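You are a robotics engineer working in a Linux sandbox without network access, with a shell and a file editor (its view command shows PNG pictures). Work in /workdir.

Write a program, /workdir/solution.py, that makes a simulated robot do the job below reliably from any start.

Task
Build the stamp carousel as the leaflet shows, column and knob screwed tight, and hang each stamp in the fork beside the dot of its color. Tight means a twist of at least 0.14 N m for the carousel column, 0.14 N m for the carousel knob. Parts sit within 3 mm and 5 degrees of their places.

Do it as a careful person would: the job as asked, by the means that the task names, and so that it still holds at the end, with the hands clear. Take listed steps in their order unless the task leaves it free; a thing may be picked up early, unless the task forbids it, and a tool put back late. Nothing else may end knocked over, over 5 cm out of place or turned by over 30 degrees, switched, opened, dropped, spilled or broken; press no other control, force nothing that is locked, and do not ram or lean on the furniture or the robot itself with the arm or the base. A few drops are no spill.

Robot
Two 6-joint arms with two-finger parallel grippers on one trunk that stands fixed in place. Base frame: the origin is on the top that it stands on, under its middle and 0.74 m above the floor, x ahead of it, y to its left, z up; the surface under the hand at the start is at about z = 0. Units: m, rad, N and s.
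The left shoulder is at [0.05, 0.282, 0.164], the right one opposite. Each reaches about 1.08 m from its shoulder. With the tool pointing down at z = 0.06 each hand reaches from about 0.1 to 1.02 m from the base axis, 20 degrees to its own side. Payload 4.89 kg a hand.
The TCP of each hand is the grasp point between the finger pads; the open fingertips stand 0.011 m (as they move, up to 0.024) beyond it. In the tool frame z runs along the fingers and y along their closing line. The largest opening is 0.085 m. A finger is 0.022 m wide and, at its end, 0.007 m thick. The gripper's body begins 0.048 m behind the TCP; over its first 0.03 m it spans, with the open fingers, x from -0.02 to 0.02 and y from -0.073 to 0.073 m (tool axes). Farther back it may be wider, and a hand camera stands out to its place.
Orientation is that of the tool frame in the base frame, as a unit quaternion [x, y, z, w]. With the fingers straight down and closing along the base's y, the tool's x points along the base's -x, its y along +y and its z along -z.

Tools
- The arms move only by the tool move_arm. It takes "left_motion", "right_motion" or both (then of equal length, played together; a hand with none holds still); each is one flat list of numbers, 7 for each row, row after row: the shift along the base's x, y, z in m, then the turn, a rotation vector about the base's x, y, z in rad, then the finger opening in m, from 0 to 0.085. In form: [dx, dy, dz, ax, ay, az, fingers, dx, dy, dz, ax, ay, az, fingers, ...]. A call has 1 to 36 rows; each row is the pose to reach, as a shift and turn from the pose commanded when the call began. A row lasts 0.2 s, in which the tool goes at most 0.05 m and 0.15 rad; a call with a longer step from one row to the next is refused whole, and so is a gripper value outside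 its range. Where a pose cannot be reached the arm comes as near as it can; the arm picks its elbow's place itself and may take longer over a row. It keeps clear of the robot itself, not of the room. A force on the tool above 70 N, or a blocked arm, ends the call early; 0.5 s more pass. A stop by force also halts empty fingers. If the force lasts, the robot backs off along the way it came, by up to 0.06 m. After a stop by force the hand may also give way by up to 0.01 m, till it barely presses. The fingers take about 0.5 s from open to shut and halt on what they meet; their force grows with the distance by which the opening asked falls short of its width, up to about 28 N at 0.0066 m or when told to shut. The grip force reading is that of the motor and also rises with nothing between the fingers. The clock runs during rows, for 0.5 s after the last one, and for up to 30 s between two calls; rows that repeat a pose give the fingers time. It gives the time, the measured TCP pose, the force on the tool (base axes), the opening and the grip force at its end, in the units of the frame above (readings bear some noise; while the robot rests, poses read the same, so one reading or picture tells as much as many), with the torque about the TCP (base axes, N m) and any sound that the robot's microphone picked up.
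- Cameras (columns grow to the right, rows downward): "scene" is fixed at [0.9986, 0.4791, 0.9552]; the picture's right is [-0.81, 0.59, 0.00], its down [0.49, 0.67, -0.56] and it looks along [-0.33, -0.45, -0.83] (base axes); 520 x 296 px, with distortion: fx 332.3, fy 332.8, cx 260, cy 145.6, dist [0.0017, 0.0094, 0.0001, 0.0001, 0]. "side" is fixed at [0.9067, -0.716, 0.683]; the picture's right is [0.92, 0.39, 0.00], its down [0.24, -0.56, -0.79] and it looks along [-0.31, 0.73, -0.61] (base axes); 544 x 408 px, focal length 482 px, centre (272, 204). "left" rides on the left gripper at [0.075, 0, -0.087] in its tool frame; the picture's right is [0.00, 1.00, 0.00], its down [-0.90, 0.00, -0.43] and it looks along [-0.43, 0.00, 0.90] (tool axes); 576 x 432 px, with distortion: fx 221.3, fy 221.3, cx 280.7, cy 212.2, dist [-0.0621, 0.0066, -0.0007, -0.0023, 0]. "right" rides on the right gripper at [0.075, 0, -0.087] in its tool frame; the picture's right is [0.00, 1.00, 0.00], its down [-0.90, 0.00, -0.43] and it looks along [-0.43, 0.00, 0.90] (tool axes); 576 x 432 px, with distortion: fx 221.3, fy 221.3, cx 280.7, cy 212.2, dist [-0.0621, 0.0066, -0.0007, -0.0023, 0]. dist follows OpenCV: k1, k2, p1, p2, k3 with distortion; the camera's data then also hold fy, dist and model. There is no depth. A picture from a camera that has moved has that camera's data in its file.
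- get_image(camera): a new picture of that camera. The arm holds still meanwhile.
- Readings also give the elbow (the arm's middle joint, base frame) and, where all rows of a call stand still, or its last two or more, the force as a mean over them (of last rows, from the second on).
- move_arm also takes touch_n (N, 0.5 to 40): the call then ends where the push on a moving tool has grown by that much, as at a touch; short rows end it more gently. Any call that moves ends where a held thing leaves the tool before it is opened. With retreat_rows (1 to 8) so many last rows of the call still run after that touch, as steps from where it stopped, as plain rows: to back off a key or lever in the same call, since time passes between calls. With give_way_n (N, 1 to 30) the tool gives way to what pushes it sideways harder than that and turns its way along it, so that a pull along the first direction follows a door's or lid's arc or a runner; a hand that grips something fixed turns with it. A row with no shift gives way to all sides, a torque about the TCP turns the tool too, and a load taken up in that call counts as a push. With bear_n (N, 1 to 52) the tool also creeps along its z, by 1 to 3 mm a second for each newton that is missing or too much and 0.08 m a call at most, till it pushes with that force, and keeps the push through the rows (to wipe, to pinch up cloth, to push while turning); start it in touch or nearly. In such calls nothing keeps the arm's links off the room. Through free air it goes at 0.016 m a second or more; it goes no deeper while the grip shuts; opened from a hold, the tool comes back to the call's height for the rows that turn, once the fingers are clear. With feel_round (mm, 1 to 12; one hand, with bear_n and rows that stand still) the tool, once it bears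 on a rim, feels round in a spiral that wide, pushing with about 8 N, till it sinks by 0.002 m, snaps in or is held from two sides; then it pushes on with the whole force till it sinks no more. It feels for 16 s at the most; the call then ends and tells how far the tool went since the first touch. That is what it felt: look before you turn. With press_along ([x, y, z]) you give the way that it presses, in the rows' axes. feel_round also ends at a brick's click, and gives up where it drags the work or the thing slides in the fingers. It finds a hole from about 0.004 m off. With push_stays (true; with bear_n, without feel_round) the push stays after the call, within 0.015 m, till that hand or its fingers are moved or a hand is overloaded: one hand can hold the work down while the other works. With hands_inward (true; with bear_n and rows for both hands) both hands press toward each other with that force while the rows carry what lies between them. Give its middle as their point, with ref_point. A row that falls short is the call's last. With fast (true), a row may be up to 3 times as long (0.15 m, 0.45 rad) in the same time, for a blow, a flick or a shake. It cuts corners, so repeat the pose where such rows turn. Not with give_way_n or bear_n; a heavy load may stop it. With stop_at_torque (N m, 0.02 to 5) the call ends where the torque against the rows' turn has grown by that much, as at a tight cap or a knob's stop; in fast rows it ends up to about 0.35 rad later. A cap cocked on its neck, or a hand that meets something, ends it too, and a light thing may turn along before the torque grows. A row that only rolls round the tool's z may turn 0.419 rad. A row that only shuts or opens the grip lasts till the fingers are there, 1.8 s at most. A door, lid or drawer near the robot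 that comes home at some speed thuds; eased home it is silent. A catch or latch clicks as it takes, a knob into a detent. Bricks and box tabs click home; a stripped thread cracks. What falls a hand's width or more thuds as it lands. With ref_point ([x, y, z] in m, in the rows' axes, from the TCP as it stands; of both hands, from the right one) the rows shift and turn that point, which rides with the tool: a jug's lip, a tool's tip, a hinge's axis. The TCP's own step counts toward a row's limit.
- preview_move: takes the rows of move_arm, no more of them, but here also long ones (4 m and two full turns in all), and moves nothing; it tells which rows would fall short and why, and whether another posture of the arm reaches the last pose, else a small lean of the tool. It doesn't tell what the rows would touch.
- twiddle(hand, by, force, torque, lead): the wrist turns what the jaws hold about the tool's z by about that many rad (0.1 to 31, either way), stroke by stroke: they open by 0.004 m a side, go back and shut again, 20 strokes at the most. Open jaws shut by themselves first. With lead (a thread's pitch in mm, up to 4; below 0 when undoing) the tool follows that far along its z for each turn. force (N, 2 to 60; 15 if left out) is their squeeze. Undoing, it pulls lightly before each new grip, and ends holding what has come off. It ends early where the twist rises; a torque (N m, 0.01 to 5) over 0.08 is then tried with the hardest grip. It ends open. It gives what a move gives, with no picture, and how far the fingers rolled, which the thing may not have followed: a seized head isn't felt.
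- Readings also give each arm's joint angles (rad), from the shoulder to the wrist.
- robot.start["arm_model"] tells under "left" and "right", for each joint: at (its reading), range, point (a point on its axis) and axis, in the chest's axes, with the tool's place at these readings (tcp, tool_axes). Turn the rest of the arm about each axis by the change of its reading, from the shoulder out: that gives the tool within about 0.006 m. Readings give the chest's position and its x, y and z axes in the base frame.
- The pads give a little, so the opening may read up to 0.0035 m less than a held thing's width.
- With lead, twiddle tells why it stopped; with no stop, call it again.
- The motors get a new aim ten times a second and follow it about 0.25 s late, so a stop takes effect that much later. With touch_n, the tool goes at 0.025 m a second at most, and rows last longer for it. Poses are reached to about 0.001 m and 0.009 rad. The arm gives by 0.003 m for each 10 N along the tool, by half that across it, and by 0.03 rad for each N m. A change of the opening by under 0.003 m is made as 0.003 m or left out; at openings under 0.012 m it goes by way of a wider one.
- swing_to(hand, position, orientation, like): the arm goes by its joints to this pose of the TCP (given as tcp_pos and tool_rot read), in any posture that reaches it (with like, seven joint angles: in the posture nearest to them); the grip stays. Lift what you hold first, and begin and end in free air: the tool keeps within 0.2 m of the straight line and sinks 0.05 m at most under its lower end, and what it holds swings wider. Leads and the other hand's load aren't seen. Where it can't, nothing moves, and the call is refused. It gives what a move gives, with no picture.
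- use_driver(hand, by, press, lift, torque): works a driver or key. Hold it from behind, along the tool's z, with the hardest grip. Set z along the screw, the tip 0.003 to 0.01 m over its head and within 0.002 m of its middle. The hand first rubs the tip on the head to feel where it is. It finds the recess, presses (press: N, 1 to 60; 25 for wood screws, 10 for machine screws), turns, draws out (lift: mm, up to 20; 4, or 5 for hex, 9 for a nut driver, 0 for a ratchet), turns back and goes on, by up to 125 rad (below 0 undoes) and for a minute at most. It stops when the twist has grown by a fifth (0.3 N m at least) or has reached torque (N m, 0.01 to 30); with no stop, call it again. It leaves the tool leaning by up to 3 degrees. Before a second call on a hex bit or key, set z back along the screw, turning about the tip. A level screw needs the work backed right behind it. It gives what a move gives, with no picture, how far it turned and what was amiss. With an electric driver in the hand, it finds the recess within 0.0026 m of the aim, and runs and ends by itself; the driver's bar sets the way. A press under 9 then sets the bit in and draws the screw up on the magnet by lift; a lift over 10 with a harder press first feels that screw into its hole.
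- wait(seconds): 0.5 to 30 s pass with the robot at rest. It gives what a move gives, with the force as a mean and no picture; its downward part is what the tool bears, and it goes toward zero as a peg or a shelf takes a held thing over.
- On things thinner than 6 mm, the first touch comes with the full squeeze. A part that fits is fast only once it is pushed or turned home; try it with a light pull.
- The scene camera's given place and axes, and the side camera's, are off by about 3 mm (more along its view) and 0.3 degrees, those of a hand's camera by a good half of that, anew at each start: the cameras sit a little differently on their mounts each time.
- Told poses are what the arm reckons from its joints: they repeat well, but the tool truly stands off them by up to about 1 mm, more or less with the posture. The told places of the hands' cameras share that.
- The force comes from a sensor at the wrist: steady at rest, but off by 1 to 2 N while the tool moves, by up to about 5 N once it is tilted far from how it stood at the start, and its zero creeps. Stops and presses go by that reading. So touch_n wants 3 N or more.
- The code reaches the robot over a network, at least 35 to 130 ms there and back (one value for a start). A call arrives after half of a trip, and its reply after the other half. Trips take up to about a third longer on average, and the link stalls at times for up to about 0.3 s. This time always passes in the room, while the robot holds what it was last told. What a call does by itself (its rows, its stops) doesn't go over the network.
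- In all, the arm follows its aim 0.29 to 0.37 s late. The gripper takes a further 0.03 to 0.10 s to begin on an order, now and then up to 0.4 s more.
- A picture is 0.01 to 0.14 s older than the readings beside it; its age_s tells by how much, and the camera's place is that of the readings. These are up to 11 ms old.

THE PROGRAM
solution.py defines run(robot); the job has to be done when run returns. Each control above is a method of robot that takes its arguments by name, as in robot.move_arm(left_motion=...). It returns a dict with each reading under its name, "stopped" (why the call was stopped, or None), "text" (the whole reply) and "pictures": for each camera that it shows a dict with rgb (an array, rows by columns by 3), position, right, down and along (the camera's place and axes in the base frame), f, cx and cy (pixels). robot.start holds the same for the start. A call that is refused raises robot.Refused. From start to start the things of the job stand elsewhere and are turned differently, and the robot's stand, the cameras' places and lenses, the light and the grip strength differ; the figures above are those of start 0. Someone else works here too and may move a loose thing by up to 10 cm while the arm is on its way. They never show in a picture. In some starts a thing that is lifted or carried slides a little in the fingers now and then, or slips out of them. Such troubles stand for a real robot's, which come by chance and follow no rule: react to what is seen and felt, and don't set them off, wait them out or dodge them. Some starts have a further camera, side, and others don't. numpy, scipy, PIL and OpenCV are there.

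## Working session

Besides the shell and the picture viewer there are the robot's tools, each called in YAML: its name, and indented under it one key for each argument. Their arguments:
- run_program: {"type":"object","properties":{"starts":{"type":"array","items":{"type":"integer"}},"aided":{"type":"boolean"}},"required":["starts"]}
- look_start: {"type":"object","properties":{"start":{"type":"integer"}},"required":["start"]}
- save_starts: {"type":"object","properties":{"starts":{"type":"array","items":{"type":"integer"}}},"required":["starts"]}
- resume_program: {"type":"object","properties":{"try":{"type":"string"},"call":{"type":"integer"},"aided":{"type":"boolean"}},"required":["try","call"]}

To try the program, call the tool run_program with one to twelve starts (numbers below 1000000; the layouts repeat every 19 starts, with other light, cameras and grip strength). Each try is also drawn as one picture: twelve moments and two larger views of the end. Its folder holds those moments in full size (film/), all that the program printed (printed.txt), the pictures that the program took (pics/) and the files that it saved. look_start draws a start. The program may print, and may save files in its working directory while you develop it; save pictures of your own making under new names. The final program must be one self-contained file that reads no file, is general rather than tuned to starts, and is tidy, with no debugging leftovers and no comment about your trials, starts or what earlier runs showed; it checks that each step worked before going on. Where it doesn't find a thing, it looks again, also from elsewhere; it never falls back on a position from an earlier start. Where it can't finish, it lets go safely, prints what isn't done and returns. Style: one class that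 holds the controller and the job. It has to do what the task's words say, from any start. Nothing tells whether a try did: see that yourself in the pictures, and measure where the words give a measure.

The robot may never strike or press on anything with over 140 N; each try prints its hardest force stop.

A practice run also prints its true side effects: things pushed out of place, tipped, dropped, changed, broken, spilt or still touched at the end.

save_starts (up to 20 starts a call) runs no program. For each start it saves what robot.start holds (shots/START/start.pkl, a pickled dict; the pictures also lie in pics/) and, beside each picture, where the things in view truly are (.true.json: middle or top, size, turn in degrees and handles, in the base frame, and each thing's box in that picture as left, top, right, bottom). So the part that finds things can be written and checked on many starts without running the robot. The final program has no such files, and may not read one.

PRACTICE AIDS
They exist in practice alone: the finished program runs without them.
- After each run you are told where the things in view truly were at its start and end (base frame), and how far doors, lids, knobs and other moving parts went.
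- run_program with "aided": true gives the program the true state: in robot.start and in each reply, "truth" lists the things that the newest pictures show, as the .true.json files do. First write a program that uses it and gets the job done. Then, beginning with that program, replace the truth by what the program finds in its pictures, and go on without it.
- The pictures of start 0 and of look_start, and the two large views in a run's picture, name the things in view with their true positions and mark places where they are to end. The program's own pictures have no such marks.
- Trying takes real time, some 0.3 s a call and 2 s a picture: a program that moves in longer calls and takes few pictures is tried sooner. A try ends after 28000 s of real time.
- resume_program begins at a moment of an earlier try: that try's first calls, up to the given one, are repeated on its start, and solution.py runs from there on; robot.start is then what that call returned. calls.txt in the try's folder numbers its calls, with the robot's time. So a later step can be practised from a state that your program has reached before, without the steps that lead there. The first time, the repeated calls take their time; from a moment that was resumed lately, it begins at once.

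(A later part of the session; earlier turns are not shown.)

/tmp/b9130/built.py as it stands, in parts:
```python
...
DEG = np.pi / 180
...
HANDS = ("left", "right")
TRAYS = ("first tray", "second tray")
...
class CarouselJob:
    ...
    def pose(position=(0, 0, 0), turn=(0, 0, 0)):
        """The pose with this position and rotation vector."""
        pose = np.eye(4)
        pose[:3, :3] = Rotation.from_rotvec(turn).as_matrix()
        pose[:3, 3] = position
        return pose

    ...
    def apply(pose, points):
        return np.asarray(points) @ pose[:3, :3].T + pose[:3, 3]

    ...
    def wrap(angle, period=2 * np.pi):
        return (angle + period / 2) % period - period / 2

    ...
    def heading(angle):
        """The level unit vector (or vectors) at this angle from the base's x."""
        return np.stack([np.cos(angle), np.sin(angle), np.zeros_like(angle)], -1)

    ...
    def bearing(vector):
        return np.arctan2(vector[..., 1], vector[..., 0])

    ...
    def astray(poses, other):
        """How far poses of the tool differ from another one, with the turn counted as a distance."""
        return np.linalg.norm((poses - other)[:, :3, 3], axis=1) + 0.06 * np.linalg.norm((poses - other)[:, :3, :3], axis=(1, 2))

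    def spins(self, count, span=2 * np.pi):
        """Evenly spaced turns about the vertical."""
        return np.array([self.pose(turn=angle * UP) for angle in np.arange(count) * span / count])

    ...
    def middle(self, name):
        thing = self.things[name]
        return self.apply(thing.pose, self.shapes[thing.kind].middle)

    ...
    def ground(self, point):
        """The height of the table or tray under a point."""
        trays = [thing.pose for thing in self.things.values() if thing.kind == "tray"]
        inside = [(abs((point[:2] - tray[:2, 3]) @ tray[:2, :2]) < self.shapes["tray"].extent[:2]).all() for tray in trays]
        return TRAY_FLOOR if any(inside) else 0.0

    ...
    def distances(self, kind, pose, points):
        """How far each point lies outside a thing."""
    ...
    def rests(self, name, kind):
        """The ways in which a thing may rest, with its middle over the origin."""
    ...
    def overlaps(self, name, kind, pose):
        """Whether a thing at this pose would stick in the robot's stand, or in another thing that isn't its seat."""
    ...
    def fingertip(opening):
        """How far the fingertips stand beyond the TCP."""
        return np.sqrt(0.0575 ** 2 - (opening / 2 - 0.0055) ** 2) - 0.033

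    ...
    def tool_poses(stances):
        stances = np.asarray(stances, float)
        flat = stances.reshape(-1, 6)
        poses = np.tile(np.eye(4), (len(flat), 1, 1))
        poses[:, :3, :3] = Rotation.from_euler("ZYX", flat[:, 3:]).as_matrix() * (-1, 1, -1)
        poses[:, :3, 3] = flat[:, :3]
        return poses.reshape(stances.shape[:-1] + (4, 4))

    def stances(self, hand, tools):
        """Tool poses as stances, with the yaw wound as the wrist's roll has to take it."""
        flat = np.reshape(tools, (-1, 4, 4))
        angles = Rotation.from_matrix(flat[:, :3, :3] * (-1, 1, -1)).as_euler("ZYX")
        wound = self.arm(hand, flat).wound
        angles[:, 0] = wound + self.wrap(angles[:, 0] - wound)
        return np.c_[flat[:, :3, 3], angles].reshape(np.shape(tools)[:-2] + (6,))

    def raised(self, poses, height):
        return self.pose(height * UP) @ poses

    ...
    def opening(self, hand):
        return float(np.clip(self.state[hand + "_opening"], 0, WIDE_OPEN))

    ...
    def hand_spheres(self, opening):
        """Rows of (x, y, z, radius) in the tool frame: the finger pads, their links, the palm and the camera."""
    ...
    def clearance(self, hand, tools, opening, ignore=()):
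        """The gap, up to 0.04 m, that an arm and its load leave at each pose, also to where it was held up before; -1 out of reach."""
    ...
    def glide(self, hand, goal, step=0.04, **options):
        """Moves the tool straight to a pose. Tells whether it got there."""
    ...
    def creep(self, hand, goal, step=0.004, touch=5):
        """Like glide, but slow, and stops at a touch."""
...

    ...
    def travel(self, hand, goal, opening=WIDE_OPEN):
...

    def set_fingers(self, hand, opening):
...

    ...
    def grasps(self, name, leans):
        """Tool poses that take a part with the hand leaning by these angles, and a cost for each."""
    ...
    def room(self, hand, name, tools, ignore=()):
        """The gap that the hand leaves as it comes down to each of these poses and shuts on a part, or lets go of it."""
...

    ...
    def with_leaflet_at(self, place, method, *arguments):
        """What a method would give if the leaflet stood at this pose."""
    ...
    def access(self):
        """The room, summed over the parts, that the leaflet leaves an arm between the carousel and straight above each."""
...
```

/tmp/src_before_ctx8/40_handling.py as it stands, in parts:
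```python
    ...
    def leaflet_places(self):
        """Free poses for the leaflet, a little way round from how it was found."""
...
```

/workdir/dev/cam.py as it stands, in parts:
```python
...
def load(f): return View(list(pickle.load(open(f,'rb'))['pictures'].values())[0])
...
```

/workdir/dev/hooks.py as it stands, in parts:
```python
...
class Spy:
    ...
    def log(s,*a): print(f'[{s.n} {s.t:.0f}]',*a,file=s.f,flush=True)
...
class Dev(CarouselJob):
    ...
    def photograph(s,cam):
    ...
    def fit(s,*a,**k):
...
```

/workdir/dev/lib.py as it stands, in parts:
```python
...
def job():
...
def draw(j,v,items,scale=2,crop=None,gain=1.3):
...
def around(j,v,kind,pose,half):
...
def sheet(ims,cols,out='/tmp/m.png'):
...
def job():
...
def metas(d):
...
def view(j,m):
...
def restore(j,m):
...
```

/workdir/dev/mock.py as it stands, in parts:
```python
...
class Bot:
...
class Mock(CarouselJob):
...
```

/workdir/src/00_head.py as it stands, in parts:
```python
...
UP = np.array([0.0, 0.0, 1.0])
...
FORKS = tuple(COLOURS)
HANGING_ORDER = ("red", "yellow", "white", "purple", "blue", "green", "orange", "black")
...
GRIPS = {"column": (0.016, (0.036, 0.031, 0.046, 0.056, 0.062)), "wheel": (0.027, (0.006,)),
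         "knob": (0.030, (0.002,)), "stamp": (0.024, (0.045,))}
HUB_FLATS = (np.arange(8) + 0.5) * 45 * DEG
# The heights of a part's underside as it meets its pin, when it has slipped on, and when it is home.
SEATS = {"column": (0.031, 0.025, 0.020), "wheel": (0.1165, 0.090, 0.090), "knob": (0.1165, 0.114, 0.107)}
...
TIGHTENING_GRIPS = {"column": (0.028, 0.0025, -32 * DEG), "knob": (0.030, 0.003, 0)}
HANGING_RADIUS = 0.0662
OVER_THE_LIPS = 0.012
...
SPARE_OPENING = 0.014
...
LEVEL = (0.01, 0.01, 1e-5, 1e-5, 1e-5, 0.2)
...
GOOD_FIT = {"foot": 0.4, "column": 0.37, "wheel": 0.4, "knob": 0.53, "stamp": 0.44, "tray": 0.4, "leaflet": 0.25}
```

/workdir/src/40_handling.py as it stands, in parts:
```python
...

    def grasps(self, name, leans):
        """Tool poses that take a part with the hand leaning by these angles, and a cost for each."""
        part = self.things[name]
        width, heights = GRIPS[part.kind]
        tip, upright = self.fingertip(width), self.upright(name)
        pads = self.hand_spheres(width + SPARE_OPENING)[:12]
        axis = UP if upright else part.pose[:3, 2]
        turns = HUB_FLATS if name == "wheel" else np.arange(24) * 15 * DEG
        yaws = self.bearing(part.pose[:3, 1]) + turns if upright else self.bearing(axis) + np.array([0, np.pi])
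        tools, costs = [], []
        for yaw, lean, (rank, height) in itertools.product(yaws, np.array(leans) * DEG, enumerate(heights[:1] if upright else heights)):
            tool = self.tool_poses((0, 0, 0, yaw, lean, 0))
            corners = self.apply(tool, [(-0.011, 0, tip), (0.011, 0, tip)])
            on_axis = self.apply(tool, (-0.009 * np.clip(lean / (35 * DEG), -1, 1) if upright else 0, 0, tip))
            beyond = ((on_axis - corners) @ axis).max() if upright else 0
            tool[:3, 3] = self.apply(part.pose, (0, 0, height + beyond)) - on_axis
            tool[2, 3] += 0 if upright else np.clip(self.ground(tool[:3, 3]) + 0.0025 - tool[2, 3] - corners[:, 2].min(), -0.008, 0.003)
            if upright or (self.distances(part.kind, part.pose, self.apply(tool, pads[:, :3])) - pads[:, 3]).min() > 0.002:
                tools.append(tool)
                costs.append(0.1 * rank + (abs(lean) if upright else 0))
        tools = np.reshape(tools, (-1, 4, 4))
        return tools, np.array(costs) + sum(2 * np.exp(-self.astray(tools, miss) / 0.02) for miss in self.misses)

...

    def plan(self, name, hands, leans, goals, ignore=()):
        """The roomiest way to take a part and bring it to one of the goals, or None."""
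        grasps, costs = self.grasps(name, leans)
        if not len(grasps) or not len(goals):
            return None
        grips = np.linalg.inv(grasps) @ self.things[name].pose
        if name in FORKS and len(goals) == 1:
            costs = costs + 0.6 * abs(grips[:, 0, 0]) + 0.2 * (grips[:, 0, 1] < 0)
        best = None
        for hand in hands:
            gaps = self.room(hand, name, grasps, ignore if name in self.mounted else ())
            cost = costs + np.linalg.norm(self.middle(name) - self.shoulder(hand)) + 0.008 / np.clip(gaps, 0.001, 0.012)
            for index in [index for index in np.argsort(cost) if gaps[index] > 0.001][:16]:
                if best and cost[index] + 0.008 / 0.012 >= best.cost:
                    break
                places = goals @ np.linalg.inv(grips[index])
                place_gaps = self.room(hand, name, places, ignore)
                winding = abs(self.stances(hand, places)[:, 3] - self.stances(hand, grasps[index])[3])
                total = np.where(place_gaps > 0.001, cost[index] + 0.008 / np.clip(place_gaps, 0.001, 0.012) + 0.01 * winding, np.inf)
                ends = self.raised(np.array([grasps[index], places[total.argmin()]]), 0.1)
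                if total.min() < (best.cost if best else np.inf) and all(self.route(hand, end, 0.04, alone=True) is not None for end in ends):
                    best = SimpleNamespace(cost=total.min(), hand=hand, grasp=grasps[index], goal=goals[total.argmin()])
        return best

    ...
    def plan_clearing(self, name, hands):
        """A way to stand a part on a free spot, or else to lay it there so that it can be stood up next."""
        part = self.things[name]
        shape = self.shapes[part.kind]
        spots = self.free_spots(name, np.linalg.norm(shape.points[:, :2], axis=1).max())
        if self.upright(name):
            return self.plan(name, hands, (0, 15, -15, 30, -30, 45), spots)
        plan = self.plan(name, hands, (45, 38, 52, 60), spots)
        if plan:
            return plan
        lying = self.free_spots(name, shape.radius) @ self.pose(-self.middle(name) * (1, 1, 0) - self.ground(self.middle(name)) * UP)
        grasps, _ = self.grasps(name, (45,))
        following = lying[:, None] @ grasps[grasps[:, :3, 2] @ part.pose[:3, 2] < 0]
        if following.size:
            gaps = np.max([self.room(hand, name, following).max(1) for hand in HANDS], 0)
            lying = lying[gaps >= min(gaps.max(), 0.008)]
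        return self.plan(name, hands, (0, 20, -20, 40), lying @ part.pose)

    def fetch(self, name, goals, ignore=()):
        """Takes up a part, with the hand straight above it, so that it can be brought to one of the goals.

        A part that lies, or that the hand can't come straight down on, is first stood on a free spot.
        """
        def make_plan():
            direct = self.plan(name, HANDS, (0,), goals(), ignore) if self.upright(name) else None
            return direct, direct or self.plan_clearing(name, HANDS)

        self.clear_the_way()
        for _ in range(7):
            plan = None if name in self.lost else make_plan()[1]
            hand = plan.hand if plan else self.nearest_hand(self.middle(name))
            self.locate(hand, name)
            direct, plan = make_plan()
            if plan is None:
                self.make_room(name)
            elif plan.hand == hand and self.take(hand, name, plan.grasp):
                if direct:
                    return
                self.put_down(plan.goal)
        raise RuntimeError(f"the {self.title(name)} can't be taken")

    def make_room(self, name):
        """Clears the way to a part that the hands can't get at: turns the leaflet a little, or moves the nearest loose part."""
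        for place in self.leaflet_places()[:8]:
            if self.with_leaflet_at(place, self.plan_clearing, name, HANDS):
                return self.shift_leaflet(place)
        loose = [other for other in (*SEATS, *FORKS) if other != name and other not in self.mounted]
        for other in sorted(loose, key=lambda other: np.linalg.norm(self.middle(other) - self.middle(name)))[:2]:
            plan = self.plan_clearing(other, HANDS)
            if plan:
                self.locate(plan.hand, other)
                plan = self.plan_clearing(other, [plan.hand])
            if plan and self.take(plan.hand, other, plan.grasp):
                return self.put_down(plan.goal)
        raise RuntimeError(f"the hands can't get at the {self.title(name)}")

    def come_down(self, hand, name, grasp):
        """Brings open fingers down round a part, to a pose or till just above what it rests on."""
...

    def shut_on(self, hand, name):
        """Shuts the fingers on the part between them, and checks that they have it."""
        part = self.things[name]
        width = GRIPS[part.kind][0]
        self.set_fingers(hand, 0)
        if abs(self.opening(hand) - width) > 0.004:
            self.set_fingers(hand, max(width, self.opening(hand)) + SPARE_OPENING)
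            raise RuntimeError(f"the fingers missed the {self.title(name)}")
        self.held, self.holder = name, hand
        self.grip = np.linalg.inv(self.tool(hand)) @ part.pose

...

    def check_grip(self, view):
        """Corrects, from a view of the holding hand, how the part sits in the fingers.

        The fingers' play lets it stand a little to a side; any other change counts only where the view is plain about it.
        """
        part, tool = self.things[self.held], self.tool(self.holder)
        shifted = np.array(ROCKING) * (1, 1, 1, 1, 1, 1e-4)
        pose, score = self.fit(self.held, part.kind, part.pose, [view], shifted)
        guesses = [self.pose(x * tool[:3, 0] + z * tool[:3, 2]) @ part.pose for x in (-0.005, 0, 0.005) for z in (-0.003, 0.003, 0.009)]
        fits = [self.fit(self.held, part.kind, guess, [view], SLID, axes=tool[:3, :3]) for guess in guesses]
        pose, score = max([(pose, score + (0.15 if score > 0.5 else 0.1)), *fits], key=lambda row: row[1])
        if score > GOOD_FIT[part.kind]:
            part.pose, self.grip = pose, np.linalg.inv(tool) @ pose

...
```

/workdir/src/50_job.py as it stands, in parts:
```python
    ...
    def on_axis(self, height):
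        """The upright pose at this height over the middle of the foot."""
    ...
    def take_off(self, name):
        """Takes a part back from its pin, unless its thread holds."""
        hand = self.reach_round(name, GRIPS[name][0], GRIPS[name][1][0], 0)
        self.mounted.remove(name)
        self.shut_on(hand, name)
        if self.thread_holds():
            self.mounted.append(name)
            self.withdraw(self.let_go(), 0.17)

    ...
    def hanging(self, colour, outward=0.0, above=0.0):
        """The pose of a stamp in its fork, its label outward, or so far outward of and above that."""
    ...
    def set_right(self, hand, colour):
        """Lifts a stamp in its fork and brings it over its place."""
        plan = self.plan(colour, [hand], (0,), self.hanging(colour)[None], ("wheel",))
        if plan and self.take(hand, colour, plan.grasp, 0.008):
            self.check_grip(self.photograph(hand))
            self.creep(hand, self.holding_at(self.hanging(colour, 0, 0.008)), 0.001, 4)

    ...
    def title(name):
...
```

```bash
cd /workdir/dev; cat > t50.py <<'E'
from lib import *
ims=[]
j=job(); M=metas('035_start136')
for m in M:
    if m['call'] in (480,482,483,499,504,508,511,514,517) :
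        restore(j,m); v=view(j,m); P=j.things['orange'].pose
        print(m['call'],m['tag'][-3:])
        ims.append(cv2.resize(draw(j,v,[],2,around(j,v,'stamp',P if m['call']<490 else j.pose((.511,-.066,0)),130)),(400,400)))
sheet(ims[:6],3)
m=[m for m in M if m['call']>=520][0]; restore(j,m)
P=j.things['orange'].pose; print(P.round(3), j.on_axis(0)[:3,3], j.mounted)
pickle.dump(m,open('/tmp/m136.pkl','wb'))
E
python t50.py; cat mock.py | head -60
```

```text
482 ['slide_in', 'hover', 'photograph']
504 ['look_round', 'view_of', 'photograph']
508 ['look_round', 'view_of', 'photograph']
511 ['look_round', 'view_of', 'photograph']
514 ['look_round', 'view_of', 'photograph']
517 ['look_round', 'view_of', 'photograph']
[[ 0.944  0.063 -0.323  0.522]
 [-0.329  0.197 -0.924 -0.034]
 [ 0.006  0.978  0.207  0.011]
 [ 0.     0.     0.     1.   ]] [0.51311781 0.06237871 0.        ] ['column', 'wheel', 'knob', 'red', 'yellow', 'white', 'purple', 'blue', 'green']
from lib import *
import traceback
class Refused(Exception): pass
class Bot:
    Refused=Refused
    def __init__(s,st): s.start={k:v for k,v in st.items() if k!='pictures'}; s.s=dict(s.start,stopped=None,text=''); s.t=0; s.worst=(1,'')
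    def move_arm(s,**k):
        j=s.j; h='left' if 'left_motion' in k else 'right'; rows=np.array(k[h+'_motion']).reshape(-1,7); assert len(rows)<=36
        d=np.diff(np.vstack([np.zeros(7),rows]),axis=0); assert np.linalg.norm(d[:,:3],axis=1).max()<.0501
        s.t+=len(rows)*.2+.6; T=j.tool(h); s.s=dict(s.s,stopped=None)
        if 'stop_at_torque' in k: s.s['stopped']='torque'; return s.s
        P=np.array([j.pose(T[:3,3]+r[:3],r[3:6])@j.pose(turn=Rotation.from_matrix(T[:3,:3]).as_rotvec()) for r in rows])
        if 'touch_n' in k and j.held:
            n=j.held; z=(P[-1]@j.grip); lo=j.apply(z,j.shapes[j.things[n].kind].points)[:,2].min(); fl=j.ground(z[:3,3])
            if n in SEATS and np.linalg.norm(z[:2,3]-j.things['foot'].pose[:2,3])<.003: fl=SEATS[n][1]; lo=z[2,3]
            if lo<fl: P[-1,2,3]+=fl-lo; s.s['stopped']='touch'
        if 'touch_n' not in k and len(rows)>4:
            ig=[n for n in j.things if np.linalg.norm((j.middle(n)-P[0,:3,3])[:2])<.04 or np.linalg.norm((j.middle(n)-P[-1,:3,3])[:2])<.04]
            g=j.clearance(h,P,j.opening(h),ig).min()
            if g<s.worst[0]: s.worst=(round(float(g),3),h,traceback.extract_stack()[-5].name,j.step)
        s.s[h+'_tcp_pos']=P[-1,:3,3]; s.s[h+'_tool_rot']=Rotation.from_matrix(P[-1,:3,:3]).as_quat()
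        w=rows[-1,6]
        if w==0 and (j.held or P[-1,2,3]<.2):
            n=j.held or min((n for n in j.things if j.things[n].kind in GRIPS),key=lambda n:j.distances(j.things[n].kind,j.things[n].pose,j.apply(P[-1],[(0,0,.02)]))[0]); w=GRIPS[j.things[n].kind][0]
            if n=='column' and n in j.mounted: w=.028
        s.s[h+'_opening']=w; return s.s
    def twiddle(s,**k): s.t+=80; return dict(s.s,text='too hard')
class Mock(CarouselJob):
    step=''
    def photograph(s,c): s.robot.t+=2; return 1
    def track(s,n,v,*a): return True
    def has_its_colour(s,n,v): return True
    def thread_holds(s): return True
    def track_others(s,n,v): pass
    def fit(s,n,k,g,*a): return g,.9
    def check_grip(s,v): pass
    def turn_to_label(s,n,v): return True
    def take(s,h,n,g,*a):
        s.step=n; t=s.stances(h,g)[4]/DEG; s.log.append(f'{n[:3]}:{h[0]}'+(f'{t:.0f}' if abs(t)>1 else '')+(f'[{r*1000:.0f}]' if (r:=s.room(h,n,g[None])[0])<.005 else '')); return super().take(h,n,g,*a)
    def view_of(s,h,p,a,d):
        v=super().view_of(h,p,a,d)
        if v is None: s.log.append(f'NOVIEW({h},{len(s.viewpoints(h,p,a,d))},{s.clearance(h,s.tool(h),.085):.3f})')
        return v
    def seek(s,n): raise RuntimeError('seek')
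    def route(s,h,g,o,alone=False):
        r=super().route(h,g,o,alone)
        if r is None and os.environ.get('V'):
            a,b=s.stances(h,[s.tool(h),g]); print('noroute',h,s.step,a.round(2),b.round(2),s.clearance(h,np.array([s.tool(h),g]),o).round(3))
            for rise in (0,.15):
                c=np.array([a,a,b,b]); c[1:3,2]=max(a[2],b[2])+rise; w=s.tool_poses(np.vstack([s.steps(p,q,.04,.3) for p,q in zip(c,c[1:])]))
                print((s.clearance(h,w,o)*1000).astype(int),(s.clearance(h,w,o,('leaflet',))*1000).astype(int).min())
            print('other',s.stances('left',s.tool('left')).round(2),s.between_arms(h,np.array([s.tool(h),g]),s.tool('left')[None]))
            for sh in (0,1):
              for inw in (0,.25,.45):
                c=(a,b)[sh]; hub=np.r_[c[:2]+inw*(s.shoulder(h)[:2]-c[:2]),.24,c[3],0,0]; w=s.tool_poses(s.steps(c,hub,.04,.3)); print(sh,inw,(s.clearance(h,w,o)*1000).astype(int),s.between_arms(h,w,s.tool('left')[None]).min().round(3))
            raise SystemExit
        return r
    def plan(s,n,hands,leans,goals,ignore=()):
        r=super().plan(n,hands,leans,goals,ignore)
        if os.environ.get('P')==n:
```

View /tmp/m.png

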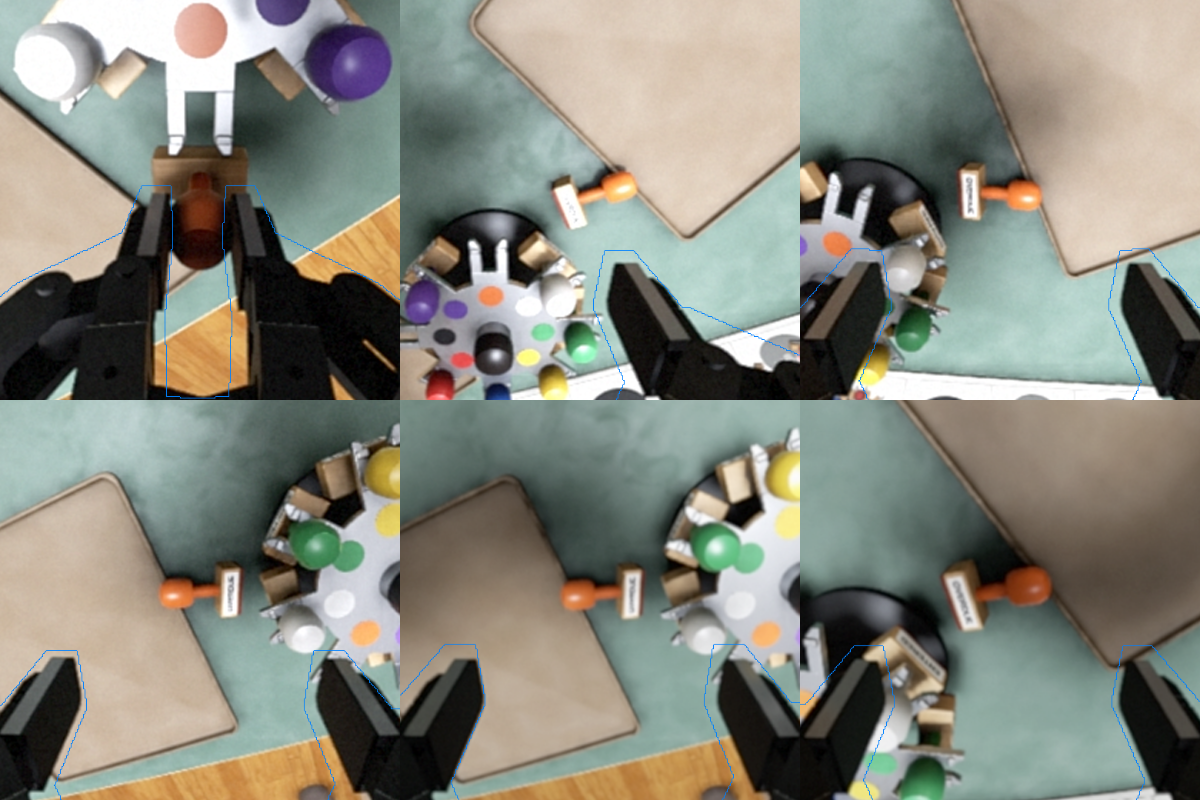

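```bash
cd /workdir/dev; cat > t51.py <<'E'
from lib import *
j=job(); m=pickle.load(open('/tmp/m136.pkl','rb')); restore(j,m)
j.things['orange'].pose=np.array(m['things']['orange'][1])
for leans in ((45,38,52,60),(0,20,-20,40)):
    G,c=j.grasps('orange',leans)
    for g in G:
        print((j.stances('right',g)[3:5]/DEG).round(), j.apply(g,[(x,0,j.fingertip(.024)) for x in (-.011,.011)])[:,2].round(4),[(j.room(h,'orange',g[None])[0].round(4),j.room(h,'orange',g[None],TRAYS)[0].round(4)) for h in HANDS])
E
python t51.py | sed 's/np.float64//g'; cd ..; grep -n "def ground" -B1 -A40 src/*.py | cut -d- -f3- | head -75; grep -n "def candidates" -A50 src/20_vision.py | cut -d- -f2-
```

```text
[-109.   45.] [0.0065 0.0221] [((-0.0028), (0.0251)), ((-0.0028), (0.0251))]
[-109.   38.] [0.0065 0.02  ] [((-0.0029), (0.0277)), ((-0.0029), (0.0277))]
[-109.   52.] [0.0065 0.0238] [((-0.0029), (0.0219)), ((-0.0029), (0.0219))]
[-109.   60.] [0.0065 0.0256] [((-0.003), (0.0062)), ((-0.003), (0.0062))]
[-109.    0.] [0.0123 0.0123] [((-0.0183), (-0.0183)), ((-0.0183), (-0.0183))]
[-109.   20.] [0.0085 0.0161] [((-0.0013), (0.0141)), ((-0.0013), (0.0141))]
[-109.  -20.] [0.0161 0.0085] [((-0.0281), (-0.0281)), ((-0.0281), (-0.0281))]
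[-109.   40.] [0.0065 0.0206] [((-0.0029), (0.027)), ((-0.0029), (0.027))]
[71.  0.] [0.0123 0.0123] [((-0.0037), (-0.0037)), ((-0.0037), (-0.0037))]
[71. 20.] [0.0085 0.0161] [((-0.0232), (-0.0232)), ((-0.0232), (-0.0232))]
[ 71. -20.] [0.0161 0.0085] [((-0.0013), (0.0336)), ((-0.0013), (0.0336))]

src/10_shapes.py:146:    def ground(self, point):
        """The height of the table or tray under a point."""
        trays = [thing.pose for thing in self.things.values() if thing.kind == "tray"]
        inside = [(abs((point[:2] - tray[:2, 3]) @ tray[:2, :2]) < self.shapes["tray"].extent[:2]).all() for tray in trays]
        return TRAY_FLOOR if any(inside) else 0.0

    def in_solids(self, kind, pose, points):
        """These points in the frame of each solid of a thing."""
        shape = self.shapes[kind]
        local = (points - pose[:3, 3]) @ pose[:3, :3]
        return np.einsum("nki,kij->nkj", local[:, None] - shape.centres, shape.turns)

    def distances(self, kind, pose, points):
        """How far each point lies outside a thing."""
        shape = self.shapes[kind]
        corner = np.where(shape.rounded, shape.halves[:, 0], 0)
        excess = abs(self.in_solids(kind, pose, points)) - shape.halves
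        flat = excess[..., :2] + corner[:, None]
        across = np.linalg.norm(np.maximum(flat, 0), axis=-1) + np.minimum(flat.max(-1), 0) - corner
        both = np.stack([across, excess[..., 2]], -1)
        return (np.linalg.norm(np.maximum(both, 0), axis=-1) + np.minimum(both.max(-1), 0)).min(1)

    def hides(self, kind, pose, points, eye, margin):
        """Which points a thing, grown by a margin, hides from an eye."""
        shape = self.shapes[kind]
        start = self.in_solids(kind, pose, points)
        ray = self.in_solids(kind, pose, eye[None]) - start + 1e-9
        halves = np.maximum(shape.halves + margin, 1e-4)
        radius = np.where(shape.rounded, halves[:, 0], 1.0)
        ends = np.stack([(-halves - start) / ray, (halves - start) / ray])
        a, b = (ray[..., :2] ** 2).sum(-1), (ray * start)[..., :2].sum(-1)
        root = np.sqrt(np.maximum(b * b - a * ((start[..., :2] ** 2).sum(-1) - radius ** 2), 0))
        enter = np.maximum(ends.min(0).max(-1), (-b - root) / a)
        leave = np.minimum(ends.max(0).min(-1), (-b + root) / a)
        return ((enter > 0) & (enter < leave) & (enter < 1)).any(1)
183:    def candidates(self, name, kind, rests, views, centre, reach, count):
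        """Likely poses of a thing that rests in one of the given ways within reach of a centre."""
        radius = self.shapes[kind].radius
        cell = float(np.clip(radius / 25, min(0.0025, reach / 50), 0.008))
        size, border = 2 * int(reach / cell) + 1, int(2 * radius / cell) + 1
        axis = (np.arange(size + 2 * border) - border - size // 2) * cell
        grid = np.dstack(np.meshgrid(axis + centre[0], axis + centre[1]))
        maps, scores = {}, np.zeros((len(rests), size, size), np.float32)
        for score, rest in zip(scores, rests):
            points, tangents = self.outline(kind, rest, 3 * UP)
            spaced = np.unique(np.round(points[:, :2] / 0.004), axis=0, return_index=True)[1]
            chosen = np.random.default_rng(0).permutation(spaced)[:90]
            for point, probe in zip(points[chosen], self.doubled(tangents[chosen]) / len(chosen)):
                level = round(point[2] / 0.004)
                if level not in maps:
                    maps[level] = self.edge_map(name, views, grid, level * 0.004, cell)
                column, row = np.round(point[:2] / cell).astype(int) + border
                score -= maps[level][row:row + size, column:column + size] @ probe
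        best = scores.max(0)
        rows, columns = np.nonzero(best >= cv2.dilate(best, np.ones((7, 7), np.uint8)))
        order = np.argsort(-best[rows, columns])[:count]
        return [self.pose((*grid[row + border, column + border], 0)) @ rests[scores[:, row, column].argmax()]
                for row, column in zip(rows[order], columns[order])]

    def calibrate(self, hand, views):
        """Finds how a hand's camera sits on its mount, from views of the foot from all round."""
        foot, error, total = self.things["foot"].pose, np.eye(4), np.zeros(8)
        prior = np.diag(1 / np.array([0.002] * 3 + [0.003] * 3 + [0.02] * 2) ** 2)
        for reach in (7, 5, 3.5, 2.5, 2, 1.5, 1.5):
            rows, offsets, weights = [], [], []
            for view in views:
                view.camera = view.told @ error
                match = self.match_edges(view, "foot", "foot", foot, reach)
                if match:
                    axes, eye = view.camera[:3, :3], view.camera[:3, 3]
                    rows.append(np.c_[-match.slopes @ axes, -np.cross(match.points - eye, match.slopes) @ axes, match.slopes[:, :2]])
                    offsets.append(match.offsets)
                    weights.append(match.clarity ** 2)
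            step = self.robust_step(np.vstack(rows), np.concatenate(offsets), np.concatenate(weights), prior, -total, reach / 2.5)
            total += step
            error, foot = error @ self.pose(step[:3], step[3:6]), self.pose((*step[6:], 0)) @ foot
        self.mount_error[hand], self.things["foot"].pose = error, foot
```

```bash
cd /workdir; cp -r src /tmp/src_ctx9; grep -n "GRIPS\[" src/*.py | cut -c1-170; grep -n "def upright" -A4 src/*.py | cut -d- -f2-; sed -n '60,$p' dev/mock.py; grep -n "def make_shape" -A62 src/10_shapes.py | cut -d- -f2- | grep -n -i -E "stamp|hull" 
```

```text
src/30_motion.py:141:            if self.opening(hand) < GRIPS[part.kind][0] / 3:
src/40_handling.py:7:        width, heights = GRIPS[part.kind]
src/40_handling.py:29:        width, ignore = GRIPS[self.things[name].kind][0], (name, *ignore)
src/40_handling.py:70:        chosen, above = [], self.raised(self.spins(4) @ self.tool_poses(np.zeros(6)), GRIPS[self.things[name].kind][1][0] + 0.024)
src/40_handling.py:144:        width = GRIPS[part.kind][0]
src/40_handling.py:155:        width = GRIPS[part.kind][0]
src/50_job.py:78:        hand = self.reach_round(name, GRIPS[name][0], GRIPS[name][1][0], 0)
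src/50_job.py:94:        hand = self.reach_round(name, GRIPS[name][0], GRIPS[name][1][0], 0)
src/50_job.py:110:        width, height, lean = TIGHTENING_GRIPS[name]
src/10_shapes.py:143:    def upright(self, name):
144-        return self.things[name].pose[2, 2] > np.cos(15 * DEG)
145-
146-    def ground(self, point):
147-        """The height of the table or tray under a point."""
        if os.environ.get('P')==n:
            G,_=s.grasps(n,leans); inv=np.linalg.inv(s.things[n].pose)
            print(n,leans,s.middle(n).round(3),round(s.bearing(s.things[n].pose[:3,2])/DEG),r and (r.hand,r.goal[:2,3].round(2)),[(h,round(s.room(h,n,G).max(),3),round(s.room(h,n,G,('leaflet',)).max(),3),round(s.room(h,n,goals[:,None]@inv@G[::3],ignore).max(),3)) for h in hands])
            s.cnt=getattr(s,'cnt',0)+1
            if s.cnt>int(os.environ.get('N',5)): raise SystemExit
        return r
    def shift_leaflet(s,g):
        d,a=s.mismatch(g,s.leaflet_home); s.log.append(f'SHIFT({d*1000:.0f},{s.wrap(s.bearing(g[:3,0])-s.bearing(s.leaflet_home[:3,0]))/DEG:.0f})'); super().shift_leaflet(g)
    def stalls(s,*a): return True
    def park(s,h,o):
        super().park(h,o); s.log.append('P'+h[0] if h in s.parked else 'NOPARK')
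    def survey(s):
        s.tints={1:1}; s.leaflet_home=s.things['leaflet'].pose if 'leaflet' in s.things else None
        for h in HANDS: s.glide(h,s.raised(s.tool(h),.378-s.tool(h)[2,3]))
        s.robot.worst=(1,'')
        for h in HANDS[::-1]: s.log.append(str(len(s.look_round(h,s.middle('foot'),0,3,.34)+s.look_round(h,s.middle('foot'),45*DEG,4,.24))))
        for n in ('first tray','second tray'): s.log.append(str(len(s.look_round(s.nearest_hand(s.middle(n)),s.middle(n),45*DEG,4,.34))))
if __name__=='__main__':
  K=pickle.load(open('known_all.pkl','rb')) if os.path.exists('known_all.pkl') else {}
  LF=pickle.load(open('/workdir/dev/LF.pkl','rb'))
  for L in map(int,sys.argv[1:]):
    t0=time.time(); b=Bot(pickle.load(open(f'/workdir/shots/{L}/start.pkl','rb'))); j=Mock(b); b.j=j; j.log=[]; T=layout(L)
    for n,t in T.items():
        kind='tray' if 'tray' in n else 'stamp' if n in FORKS else n; pose=tpose(j,t)
        if kind=='column' and t['tilt']>20: pose=j.pose((*t['centre'][:2],0),{0:-67,1:-158,6:27,9:-108,10:-128,12:133,18:91}.get(L,t['yaw'])*DEG*UP)@j.pose((-.048,0,.0185),(0,t['tilt']*DEG,0))
        j.things[{'stamp tray':'first tray','wheel tray':'second tray'}.get(n,n)]=SimpleNamespace(kind=kind,pose=pose)
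    if L in LF: j.things['leaflet']=SimpleNamespace(kind='leaflet',pose=LF[L])
    if L in K: j.things=K[L]
    j.work(); print(L,' '.join(j.log),'| worst',b.worst,f't={b.t:.0f} cpu={time.time()-t0:.0f}',flush=True)
4:        if kind == "stamp":
43:            hull=points[np.unique(np.round(points / 0.009), axis=0, return_index=True)[1]])
```

```bash
cd /workdir; python - <<'E'
p='src/00_head.py'; s=open(p).read()
old='HUB_FLATS ='
new='''# Where they may also take a stamp that lies: its block's width, points of the block, and the hand's turn from the stamp's axis.
BLOCK_GRIPS = ((0.024, [(0, 0, 0.009)], 0), (0.044, [(0, 0, 0.009)], 0), (0.018, [(-0.014, 0, 0.009), (0.014, 0, 0.009)], 90 * DEG))
HUB_FLATS ='''
s=s.replace(old,new,1); open(p,'w').write(s)
p='src/40_handling.py'; s=open(p).read()
def rep(old,new):
    global s
    assert s.count(old)==1,old
    s=s.replace(old,new)
rep(s[s.index('    def grasps(self'):s.index('    def plan(self')],'''    def holds(self, name):
        """The ways to pinch a part, the usual one first. Where it lies, the fingertips go down past its point by a depth."""
        width, heights = GRIPS[self.things[name].kind]
        ways = ((width, np.outer(heights, UP), 0), *(BLOCK_GRIPS if name in FORKS else ()))
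        return [SimpleNamespace(width=width, points=points, turn=turn, depth=depth) for depth in (0.008, 0.002) for width, points, turn in ways]

    def grasps(self, name, leans, hold):
        """Tool poses that take a part by a hold with the hand leaning by these angles, and a cost for each."""
        part = self.things[name]
        tip, upright = self.fingertip(hold.width), self.upright(name)
        pads = self.hand_spheres(hold.width + SPARE_OPENING)[:12]
        turns = HUB_FLATS if name == "wheel" else np.arange(24) * 15 * DEG
        yaws = self.bearing(part.pose[:3, 1]) + turns if upright else self.bearing(part.pose[:3, 2]) + hold.turn + np.array([0, np.pi])
        tools, costs = [], []
        for yaw, lean, (rank, point) in itertools.product(yaws, np.array(leans) * DEG, enumerate(hold.points[:1] if upright else hold.points)):
            tool = self.tool_poses((0, 0, 0, yaw, lean, 0))
            lowest = self.apply(tool, [(-0.011, 0, tip), (0.011, 0, tip)])[:, 2].min()
            contact = self.apply(tool, (-0.009 * np.clip(lean / (35 * DEG), -1, 1) if upright else 0, 0, tip))
            tool[:3, 3] = self.apply(part.pose, point) - contact
            tool[2, 3] += contact[2] - lowest if upright else np.clip(self.ground(tool[:3, 3]) + 0.0025 - tool[2, 3] - lowest, -hold.depth, 0.003)
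            if upright or (self.distances(part.kind, part.pose, self.apply(tool, pads[:, :3])) - pads[:, 3]).min() > 0.002:
                tools.append(tool)
                costs.append(0.1 * rank + (abs(lean) if upright else 0))
        tools = np.reshape(tools, (-1, 4, 4))
        return tools, np.array(costs) + sum(2 * np.exp(-self.astray(tools, miss) / 0.02) for miss in self.misses)

    def room(self, hand, name, tools, ignore=(), width=None):
        """The gap that the hand leaves as it comes down to each of these poses and shuts on a part, or lets go of it."""
        width, ignore = width or GRIPS[self.things[name].kind][0], (name, *ignore)
        way = np.array([self.raised(tools, height) for height in (0, 0.012, 0.03, 0.06, 0.1)])
        return np.minimum(self.clearance(hand, way, width + SPARE_OPENING, ignore).min(0), self.clearance(hand, tools, width, ignore))

''')
rep('''    def plan(self, name, hands, leans, goals, ignore=()):
        """The roomiest way to take a part and bring it to one of the goals, or None."""
        grasps, costs = self.grasps(name, leans)
''','''    def plan(self, name, hands, leans, goals, ignore=(), hold=None):
        """The roomiest way to take a part and bring it to one of the goals, or None."""
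        hold = hold or self.holds(name)[0]
        grasps, costs = self.grasps(name, leans, hold)
''')
rep('gaps = self.room(hand, name, grasps, ignore if name in self.mounted else ())','gaps = self.room(hand, name, grasps, ignore if name in self.mounted else (), hold.width)')
rep('place_gaps = self.room(hand, name, places, ignore)','place_gaps = self.room(hand, name, places, ignore, hold.width)')
rep('hand=hand, grasp=grasps[index], goal=','hand=hand, grasp=grasps[index], width=hold.width, goal=')
rep('grasps, _ = self.grasps(name, (45,))','grasps, _ = self.grasps(name, (45,), self.holds(name)[0])')
rep('''        return self.plan(name, hands, (0, 20, -20, 40), lying @ part.pose)
''','''        plans = (self.plan(name, hands, (0, 20, -20, 40, 55), lying @ part.pose, hold=hold) for hold in self.holds(name))
        return next(filter(None, plans), None)
''')
rep('self.take(hand, name, plan.grasp):','self.take(name, plan):')
rep('self.take(plan.hand, other, plan.grasp):','self.take(other, plan):')
rep(s[s.index('    def shut_on(self'):s.index('    def check_grip(self')],'''    def shut_on(self, hand, name, width):
        """Shuts the fingers on the part between them, and checks by its width that they have it."""
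        self.set_fingers(hand, 0)
        if abs(self.opening(hand) - width) > 0.004:
            self.set_fingers(hand, max(width, self.opening(hand)) + SPARE_OPENING)
            raise RuntimeError(f"the fingers missed the {self.title(name)}")
        self.held, self.holder = name, hand
        self.grip = np.linalg.inv(self.tool(hand)) @ self.things[name].pose

    def draw_out(self):
        """Draws the held part out from under the wheel, if it lies there."""
        part, hand = self.things[self.held], self.holder
        offsets = self.apply(part.pose, self.shapes[part.kind].hull) - self.on_axis(0)[:3, 3]
        outward = self.heading(self.bearing(self.tool(hand)[:3, 3] - self.on_axis(0)[:3, 3]))
        way = WHEEL_RADIUS + 0.008 - (offsets @ outward).min()
        if "wheel" in self.mounted and offsets[:, 2].min() < 0.03 and np.linalg.norm(offsets[:, :2], axis=1).min() < WHEEL_RADIUS + 0.004:
            self.creep(hand, self.raised(self.tool(hand), 0.01), touch=10)
            self.creep(hand, self.pose(way * outward) @ self.tool(hand))

    def take(self, name, plan, lift=0.05):
        """Grips a part and lifts it. Gives False, with the hand above it, if it isn't where it was seen."""
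        part, hand, grasp = self.things[name], plan.hand, plan.grasp
        top = self.apply(part.pose, self.shapes[part.kind].hull)[:, 2].max()
        self.travel(hand, self.raised(grasp, top + 0.045 - grasp[2, 3]), plan.width + SPARE_OPENING)
        pose, score = self.fit(name, part.kind, part.pose, [self.photograph(hand)], LEVEL)
        shift = self.apply(pose, self.shapes[part.kind].middle) - self.middle(name)
        if score < 0.65 * GOOD_FIT[part.kind] or np.linalg.norm(shift) > 0.005:
            return False
        sideways = self.pose(shift @ grasp[:3, 1] * grasp[:3, 1])
        part.pose = sideways @ part.pose
        self.misses.append(grasp)
        self.come_down(hand, name, sideways @ grasp)
        self.shut_on(hand, name, plan.width)
        self.taken_from = part.pose
        self.draw_out()
        self.creep(hand, self.raised(self.tool(hand), lift), touch=10)
        self.misses.pop()
        return True

''')
open(p,'w').write(s)
p='src/50_job.py'; s=open(p).read()
rep('self.take(hand, colour, plan.grasp, 0.008)','self.take(colour, plan, 0.008)')
rep('self.shut_on(hand, name)','self.shut_on(hand, name, GRIPS[name][0])')
open(p,'w').write(s)
p='src/00_head.py'; s=open(p).read()
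rep('HANGING_RADIUS =','WHEEL_RADIUS = 0.086\nHANGING_RADIUS =')
open(p,'w').write(s)
p='dev/hooks.py'; s=open(p).read()
rep('''    def take(s,h,n,g,*a):
        s.log('take',h,n,(s.stances(h,g)[3:5]/DEG).round(),'room',s.room(h,n,g[None])[0].round(4)); s.scores=[]; r=super().take(h,n,g,*a);''','''    def take(s,n,p,*a):
        h,g=p.hand,p.grasp; s.log('take',h,n,(s.stances(h,g)[3:5]/DEG).round(),'w',p.width,'room',s.room(h,n,g[None],(),p.width)[0].round(4)); s.scores=[]; r=super().take(n,p,*a);''')
open(p,'w').write(s)
p='dev/mock.py'; s=open(p).read()
rep('''    def take(s,h,n,g,*a):
        s.step=n;''','''    def take(s,n,p,*a):
        h,g=p.hand,p.grasp; s.w=p.width; s.step=n;''')
rep('return super().take(h,n,g,*a)','return super().take(n,p,*a)')
rep("def plan(s,n,hands,leans,goals,ignore=()):\n        r=super().plan(n,hands,leans,goals,ignore)","def plan(s,n,hands,leans,goals,ignore=(),hold=None):\n        r=super().plan(n,hands,leans,goals,ignore,hold)")
rep("s.grasps(n,leans);","s.grasps(n,leans,s.holds(n)[0]);")
rep("            if n=='column' and n in j.mounted: w=.028","            if n in FORKS: w=j.w\n            if n=='column' and n in j.mounted: w=.028")
open(p,'w').write(s)
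E
cat > dev/cover.py <<'E'
from mock import *
K=pickle.load(open('known_all.pkl','rb'))
def drop_pose(j,kind,rng,xy):
    """lying pose, resting on whatever is below"""
    az=rng.uniform(0,2*np.pi); rest=j.rests('orange' if kind=='stamp' else kind,kind)
    base={'stamp':[j.pose((0,.034,.0115),(89*DEG,0,0))]*4+[j.pose((-.034,0,.022),(0,102*DEG,0))],'column':[j.pose((-.048,0,.0145),(0,95*DEG,0))],'knob':[j.pose((-.01,0,.015),(0,90*DEG,0))]}[kind]
    b=base[rng.integers(len(base))]; pts=j.shapes[kind].hull; best=None
    for pitch in np.arange(-24,25,3)*DEG:
        R=j.pose(turn=az*UP)@b; d=np.cross(R[:3,2],UP); P=j.pose((*xy,0))@j.pose(turn=d/np.linalg.norm(d)*pitch)@R; w=j.apply(P,pts)
        r=np.linalg.norm((w-j.on_axis(0)[:3,3])[:,:2],axis=1)
        g=np.where(r<.0657,np.interp(r,[.016,.048,.0657],[.02,.014,.0085]),[j.ground(p) for p in w]); g=np.where(r<.015,.07,g)
        for n in TRAYS:
            l=abs((w[:,:2]-j.things[n].pose[:2,3])@j.things[n].pose[:2,:2])-j.shapes['tray'].extent[:2]; g=np.where(abs(l.max(1)+.002)<.004,.009,g)
        P[2,3]+=(g-w[:,2]).max(); z=j.apply(P,j.shapes[kind].middle)[2]
        if best is None or z<best[0]: best=(z,P)
    return best
kind=sys.argv[1]; rng=np.random.default_rng(int(sys.argv[2])); N=int(sys.argv[3]); ok=0
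for i in range(N):
    L=int(rng.integers(19)); b=Bot(pickle.load(open(f'/workdir/shots/{L}/start.pkl','rb'))); j=Mock(b); b.j=j; j.log=[]; j.things={n:SimpleNamespace(kind=t.kind,pose=t.pose.copy()) for n,t in K[L].items()}
    j.tints={1:1}; j.leaflet_home=j.things['leaflet'].pose
    for p in j.leaflet_places()[:1]:
        if j.with_leaflet_at(p,j.access)>j.access()+.012: j.things['leaflet'].pose=p
    for h in HANDS: j.glide(h,j.raised(j.tool(h),.378-j.tool(h)[2,3]))
    k=int(rng.integers(8)); name=HANGING_ORDER[k] if kind=='stamp' else kind
    for n in SEATS:
        if n==name: break
        j.things[n].pose=j.on_axis(SEATS[n][2])@j.pose(turn=rng.uniform(0,6.3)*UP); j.mounted.append(n)
    if kind=='stamp':
        for c in HANGING_ORDER[:k]: j.things[c].pose=j.hanging(c); j.mounted.append(c)
    while True:
        r=rng.uniform(*dict(stamp=(.07,.14),column=(.03,.12),knob=(.08,.14))[kind]); xy=(j.on_axis(0)[:3,3]+r*j.heading(rng.uniform(0,6.3)))[:2]
        z,P=drop_pose(j,kind,rng,xy)
        if z<.035 and not j.overlaps(name,kind,P) and j.distances('leaflet',j.things['leaflet'].pose,j.apply(P,j.shapes[kind].hull)).min()>0: break
    j.things[name].pose=P; rel=j.wrap(j.bearing(P[:3,2])-j.bearing(j.middle(name)-j.on_axis(0)[:3,3]))/DEG; t0=time.time()
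    head=f'L{L} {name} r={r*1000:.0f} dir={rel:.0f} az={j.bearing(j.middle(name)-j.on_axis(0)[:3,3])/DEG:.0f} z={z*1000:.0f} {"short" if abs(P[2,0])>.7 and kind=="stamp" else ""}'
    j.make_room=lambda n:(_ for _ in ()).throw(RuntimeError('no plan'))
    try:
        j.fetch(name,(lambda:j.hanging(name)[None]) if kind=='stamp' else (lambda:j.on_axis(SEATS[name][1])@j.spins(8)),('wheel',) if kind=='stamp' else ('foot',*j.mounted)); res='ok'; ok+=1
    except RuntimeError as e: res='FAIL '+str(e)
    if res!='ok' or os.environ.get('A'): print(i,head,res,' '.join(x for x in j.log if x[0]!='P'),f'{time.time()-t0:.0f}s',flush=True)
print(ok,'of',N)
E
cd dev; (A=1 timeout 560 python cover.py stamp 1 20 > /tmp/c1.txt 2>&1 & timeout 560 python cover.py stamp 2 30 > /tmp/c2.txt 2>&1; wait); cat /tmp/c1.txt /tmp/c2.txt
```

```text
Traceback (most recent call last):
  File "/workdir/dev/cover.py", line 23, in <module>
    for h in HANDS: j.glide(h,j.raised(j.tool(h),.378-j.tool(h)[2,3]))
                    ~~~~~~~^^^^^^^^^^^^^^^^^^^^^^^^^^^^^^^^^^^^^^^^^^^
  File "/tmp/b10159/built.py", line 809, in glide
    went_on = self.command(hand, rows if len(tools) else np.vstack([rows, rows[-1], rows[-1]]), **options)
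  File "/tmp/b10159/built.py", line 785, in command
    self.state = self.robot.move_arm(**{hand + "_motion": rows.ravel().tolist()}, **options)
                 ~~~~~~~~~~~~~~~~~~~^^^^^^^^^^^^^^^^^^^^^^^^^^^^^^^^^^^^^^^^^^^^^^^^^^^^^^^^
  File "/workdir/dev/mock.py", line 20, in move_arm
    if g<s.worst[0]: s.worst=(round(float(g),3),h,traceback.extract_stack()[-5].name,j.step)
                                                  ~~~~~~~~~~~~~~~~~~~~~~~~~^^^^
IndexError: list index out of range
Traceback (most recent call last):
  File "/workdir/dev/cover.py", line 23, in <module>
    for h in HANDS: j.glide(h,j.raised(j.tool(h),.378-j.tool(h)[2,3]))
                    ~~~~~~~^^^^^^^^^^^^^^^^^^^^^^^^^^^^^^^^^^^^^^^^^^^
  File "/tmp/b10158/built.py", line 809, in glide
    went_on = self.command(hand, rows if len(tools) else np.vstack([rows, rows[-1], rows[-1]]), **options)
  File "/tmp/b10158/built.py", line 785, in command
    self.state = self.robot.move_arm(**{hand + "_motion": rows.ravel().tolist()}, **options)
                 ~~~~~~~~~~~~~~~~~~~^^^^^^^^^^^^^^^^^^^^^^^^^^^^^^^^^^^^^^^^^^^^^^^^^^^^^^^^
  File "/workdir/dev/mock.py", line 20, in move_arm
    if g<s.worst[0]: s.worst=(round(float(g),3),h,traceback.extract_stack()[-5].name,j.step)
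                                                  ~~~~~~~~~~~~~~~~~~~~~~~~~^^^^
IndexError: list index out of range
```

```bash
cd /workdir/dev; sed -i 's/traceback.extract_stack()\[-5\].name/traceback.extract_stack()[-5:][0].name/' mock.py; (A=1 timeout 560 python cover.py stamp 1 20 > /tmp/c1.txt 2>&1 & timeout 560 python cover.py stamp 2 30 > /tmp/c2.txt 2>&1; wait); cat /tmp/c1.txt /tmp/c2.txt
```

```text
0 L8 blue r=92 dir=53 az=155 z=16  ok blu:r55 blu:r45 blu:r 7s
1 L7 green r=93 dir=94 az=-74 z=21  ok gre:r40 gre:r45 gre:r 5s
2 L2 purple r=88 dir=99 az=-88 z=12  ok pur:l40 pur:l45 pur:l 34s
3 L9 red r=89 dir=-68 az=58 z=17 short FAIL no plan  3s
4 L8 blue r=113 dir=-46 az=-29 z=12  ok blu:r38 blu:r 4s
5 L10 orange r=112 dir=118 az=94 z=18  ok ora:l40 ora:r45 ora:r 12s
6 L11 blue r=127 dir=37 az=-113 z=17 short ok blu:r45 blu:r 4s
7 L3 blue r=130 dir=-146 az=-44 z=17 short ok blu:r-20 blu:r45 blu:r 6s
8 L11 white r=128 dir=-114 az=101 z=21  ok whi:r-20[-3] whi:r45 whi:r 6s
9 L12 orange r=133 dir=59 az=153 z=17 short ok ora:r-20 ora:l45 ora:r 11s
10 L16 red r=132 dir=119 az=-121 z=12  ok red:r-20 red:r45 red:r 5s
11 L14 black r=82 dir=-110 az=134 z=12  ok bla:r40 bla:r45 bla:r 6s
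12 L0 green r=88 dir=156 az=152 z=17  ok gre:r-20 gre:r45 gre:r 6s
13 L12 orange r=131 dir=-26 az=-132 z=21  ok ora:r-20[5] ora:r45 ora:r 7s
14 L5 white r=87 dir=-66 az=92 z=18 short FAIL no plan  3s
15 L4 black r=99 dir=-165 az=-121 z=15  ok bla:r-20[3] bla:r45 bla:r 6s
16 L4 blue r=101 dir=177 az=133 z=12  FAIL no plan  3s
17 L3 purple r=138 dir=-83 az=-82 z=17  ok pur:r40[3] pur:l52 pur:r 6s
18 L13 orange r=105 dir=57 az=29 z=12  ok ora:l52 ora:l 3s
19 L4 white r=124 dir=133 az=-170 z=12  ok whi:r-20 whi:r45 whi:r 5s
17 of 20
6 L12 white r=73 dir=-179 az=-107 z=19  FAIL no plan  3s
9 L8 blue r=123 dir=-74 az=-153 z=12  FAIL no plan  3s
11 L17 white r=128 dir=-109 az=39 z=12  FAIL no plan  3s
15 L8 red r=74 dir=139 az=-8 z=18  FAIL the right hand doesn't get through red:r55[5] 3s
18 L12 blue r=90 dir=-126 az=37 z=12  FAIL no plan  4s
24 L4 green r=75 dir=-40 az=-63 z=19  FAIL no plan  3s
24 of 30
```

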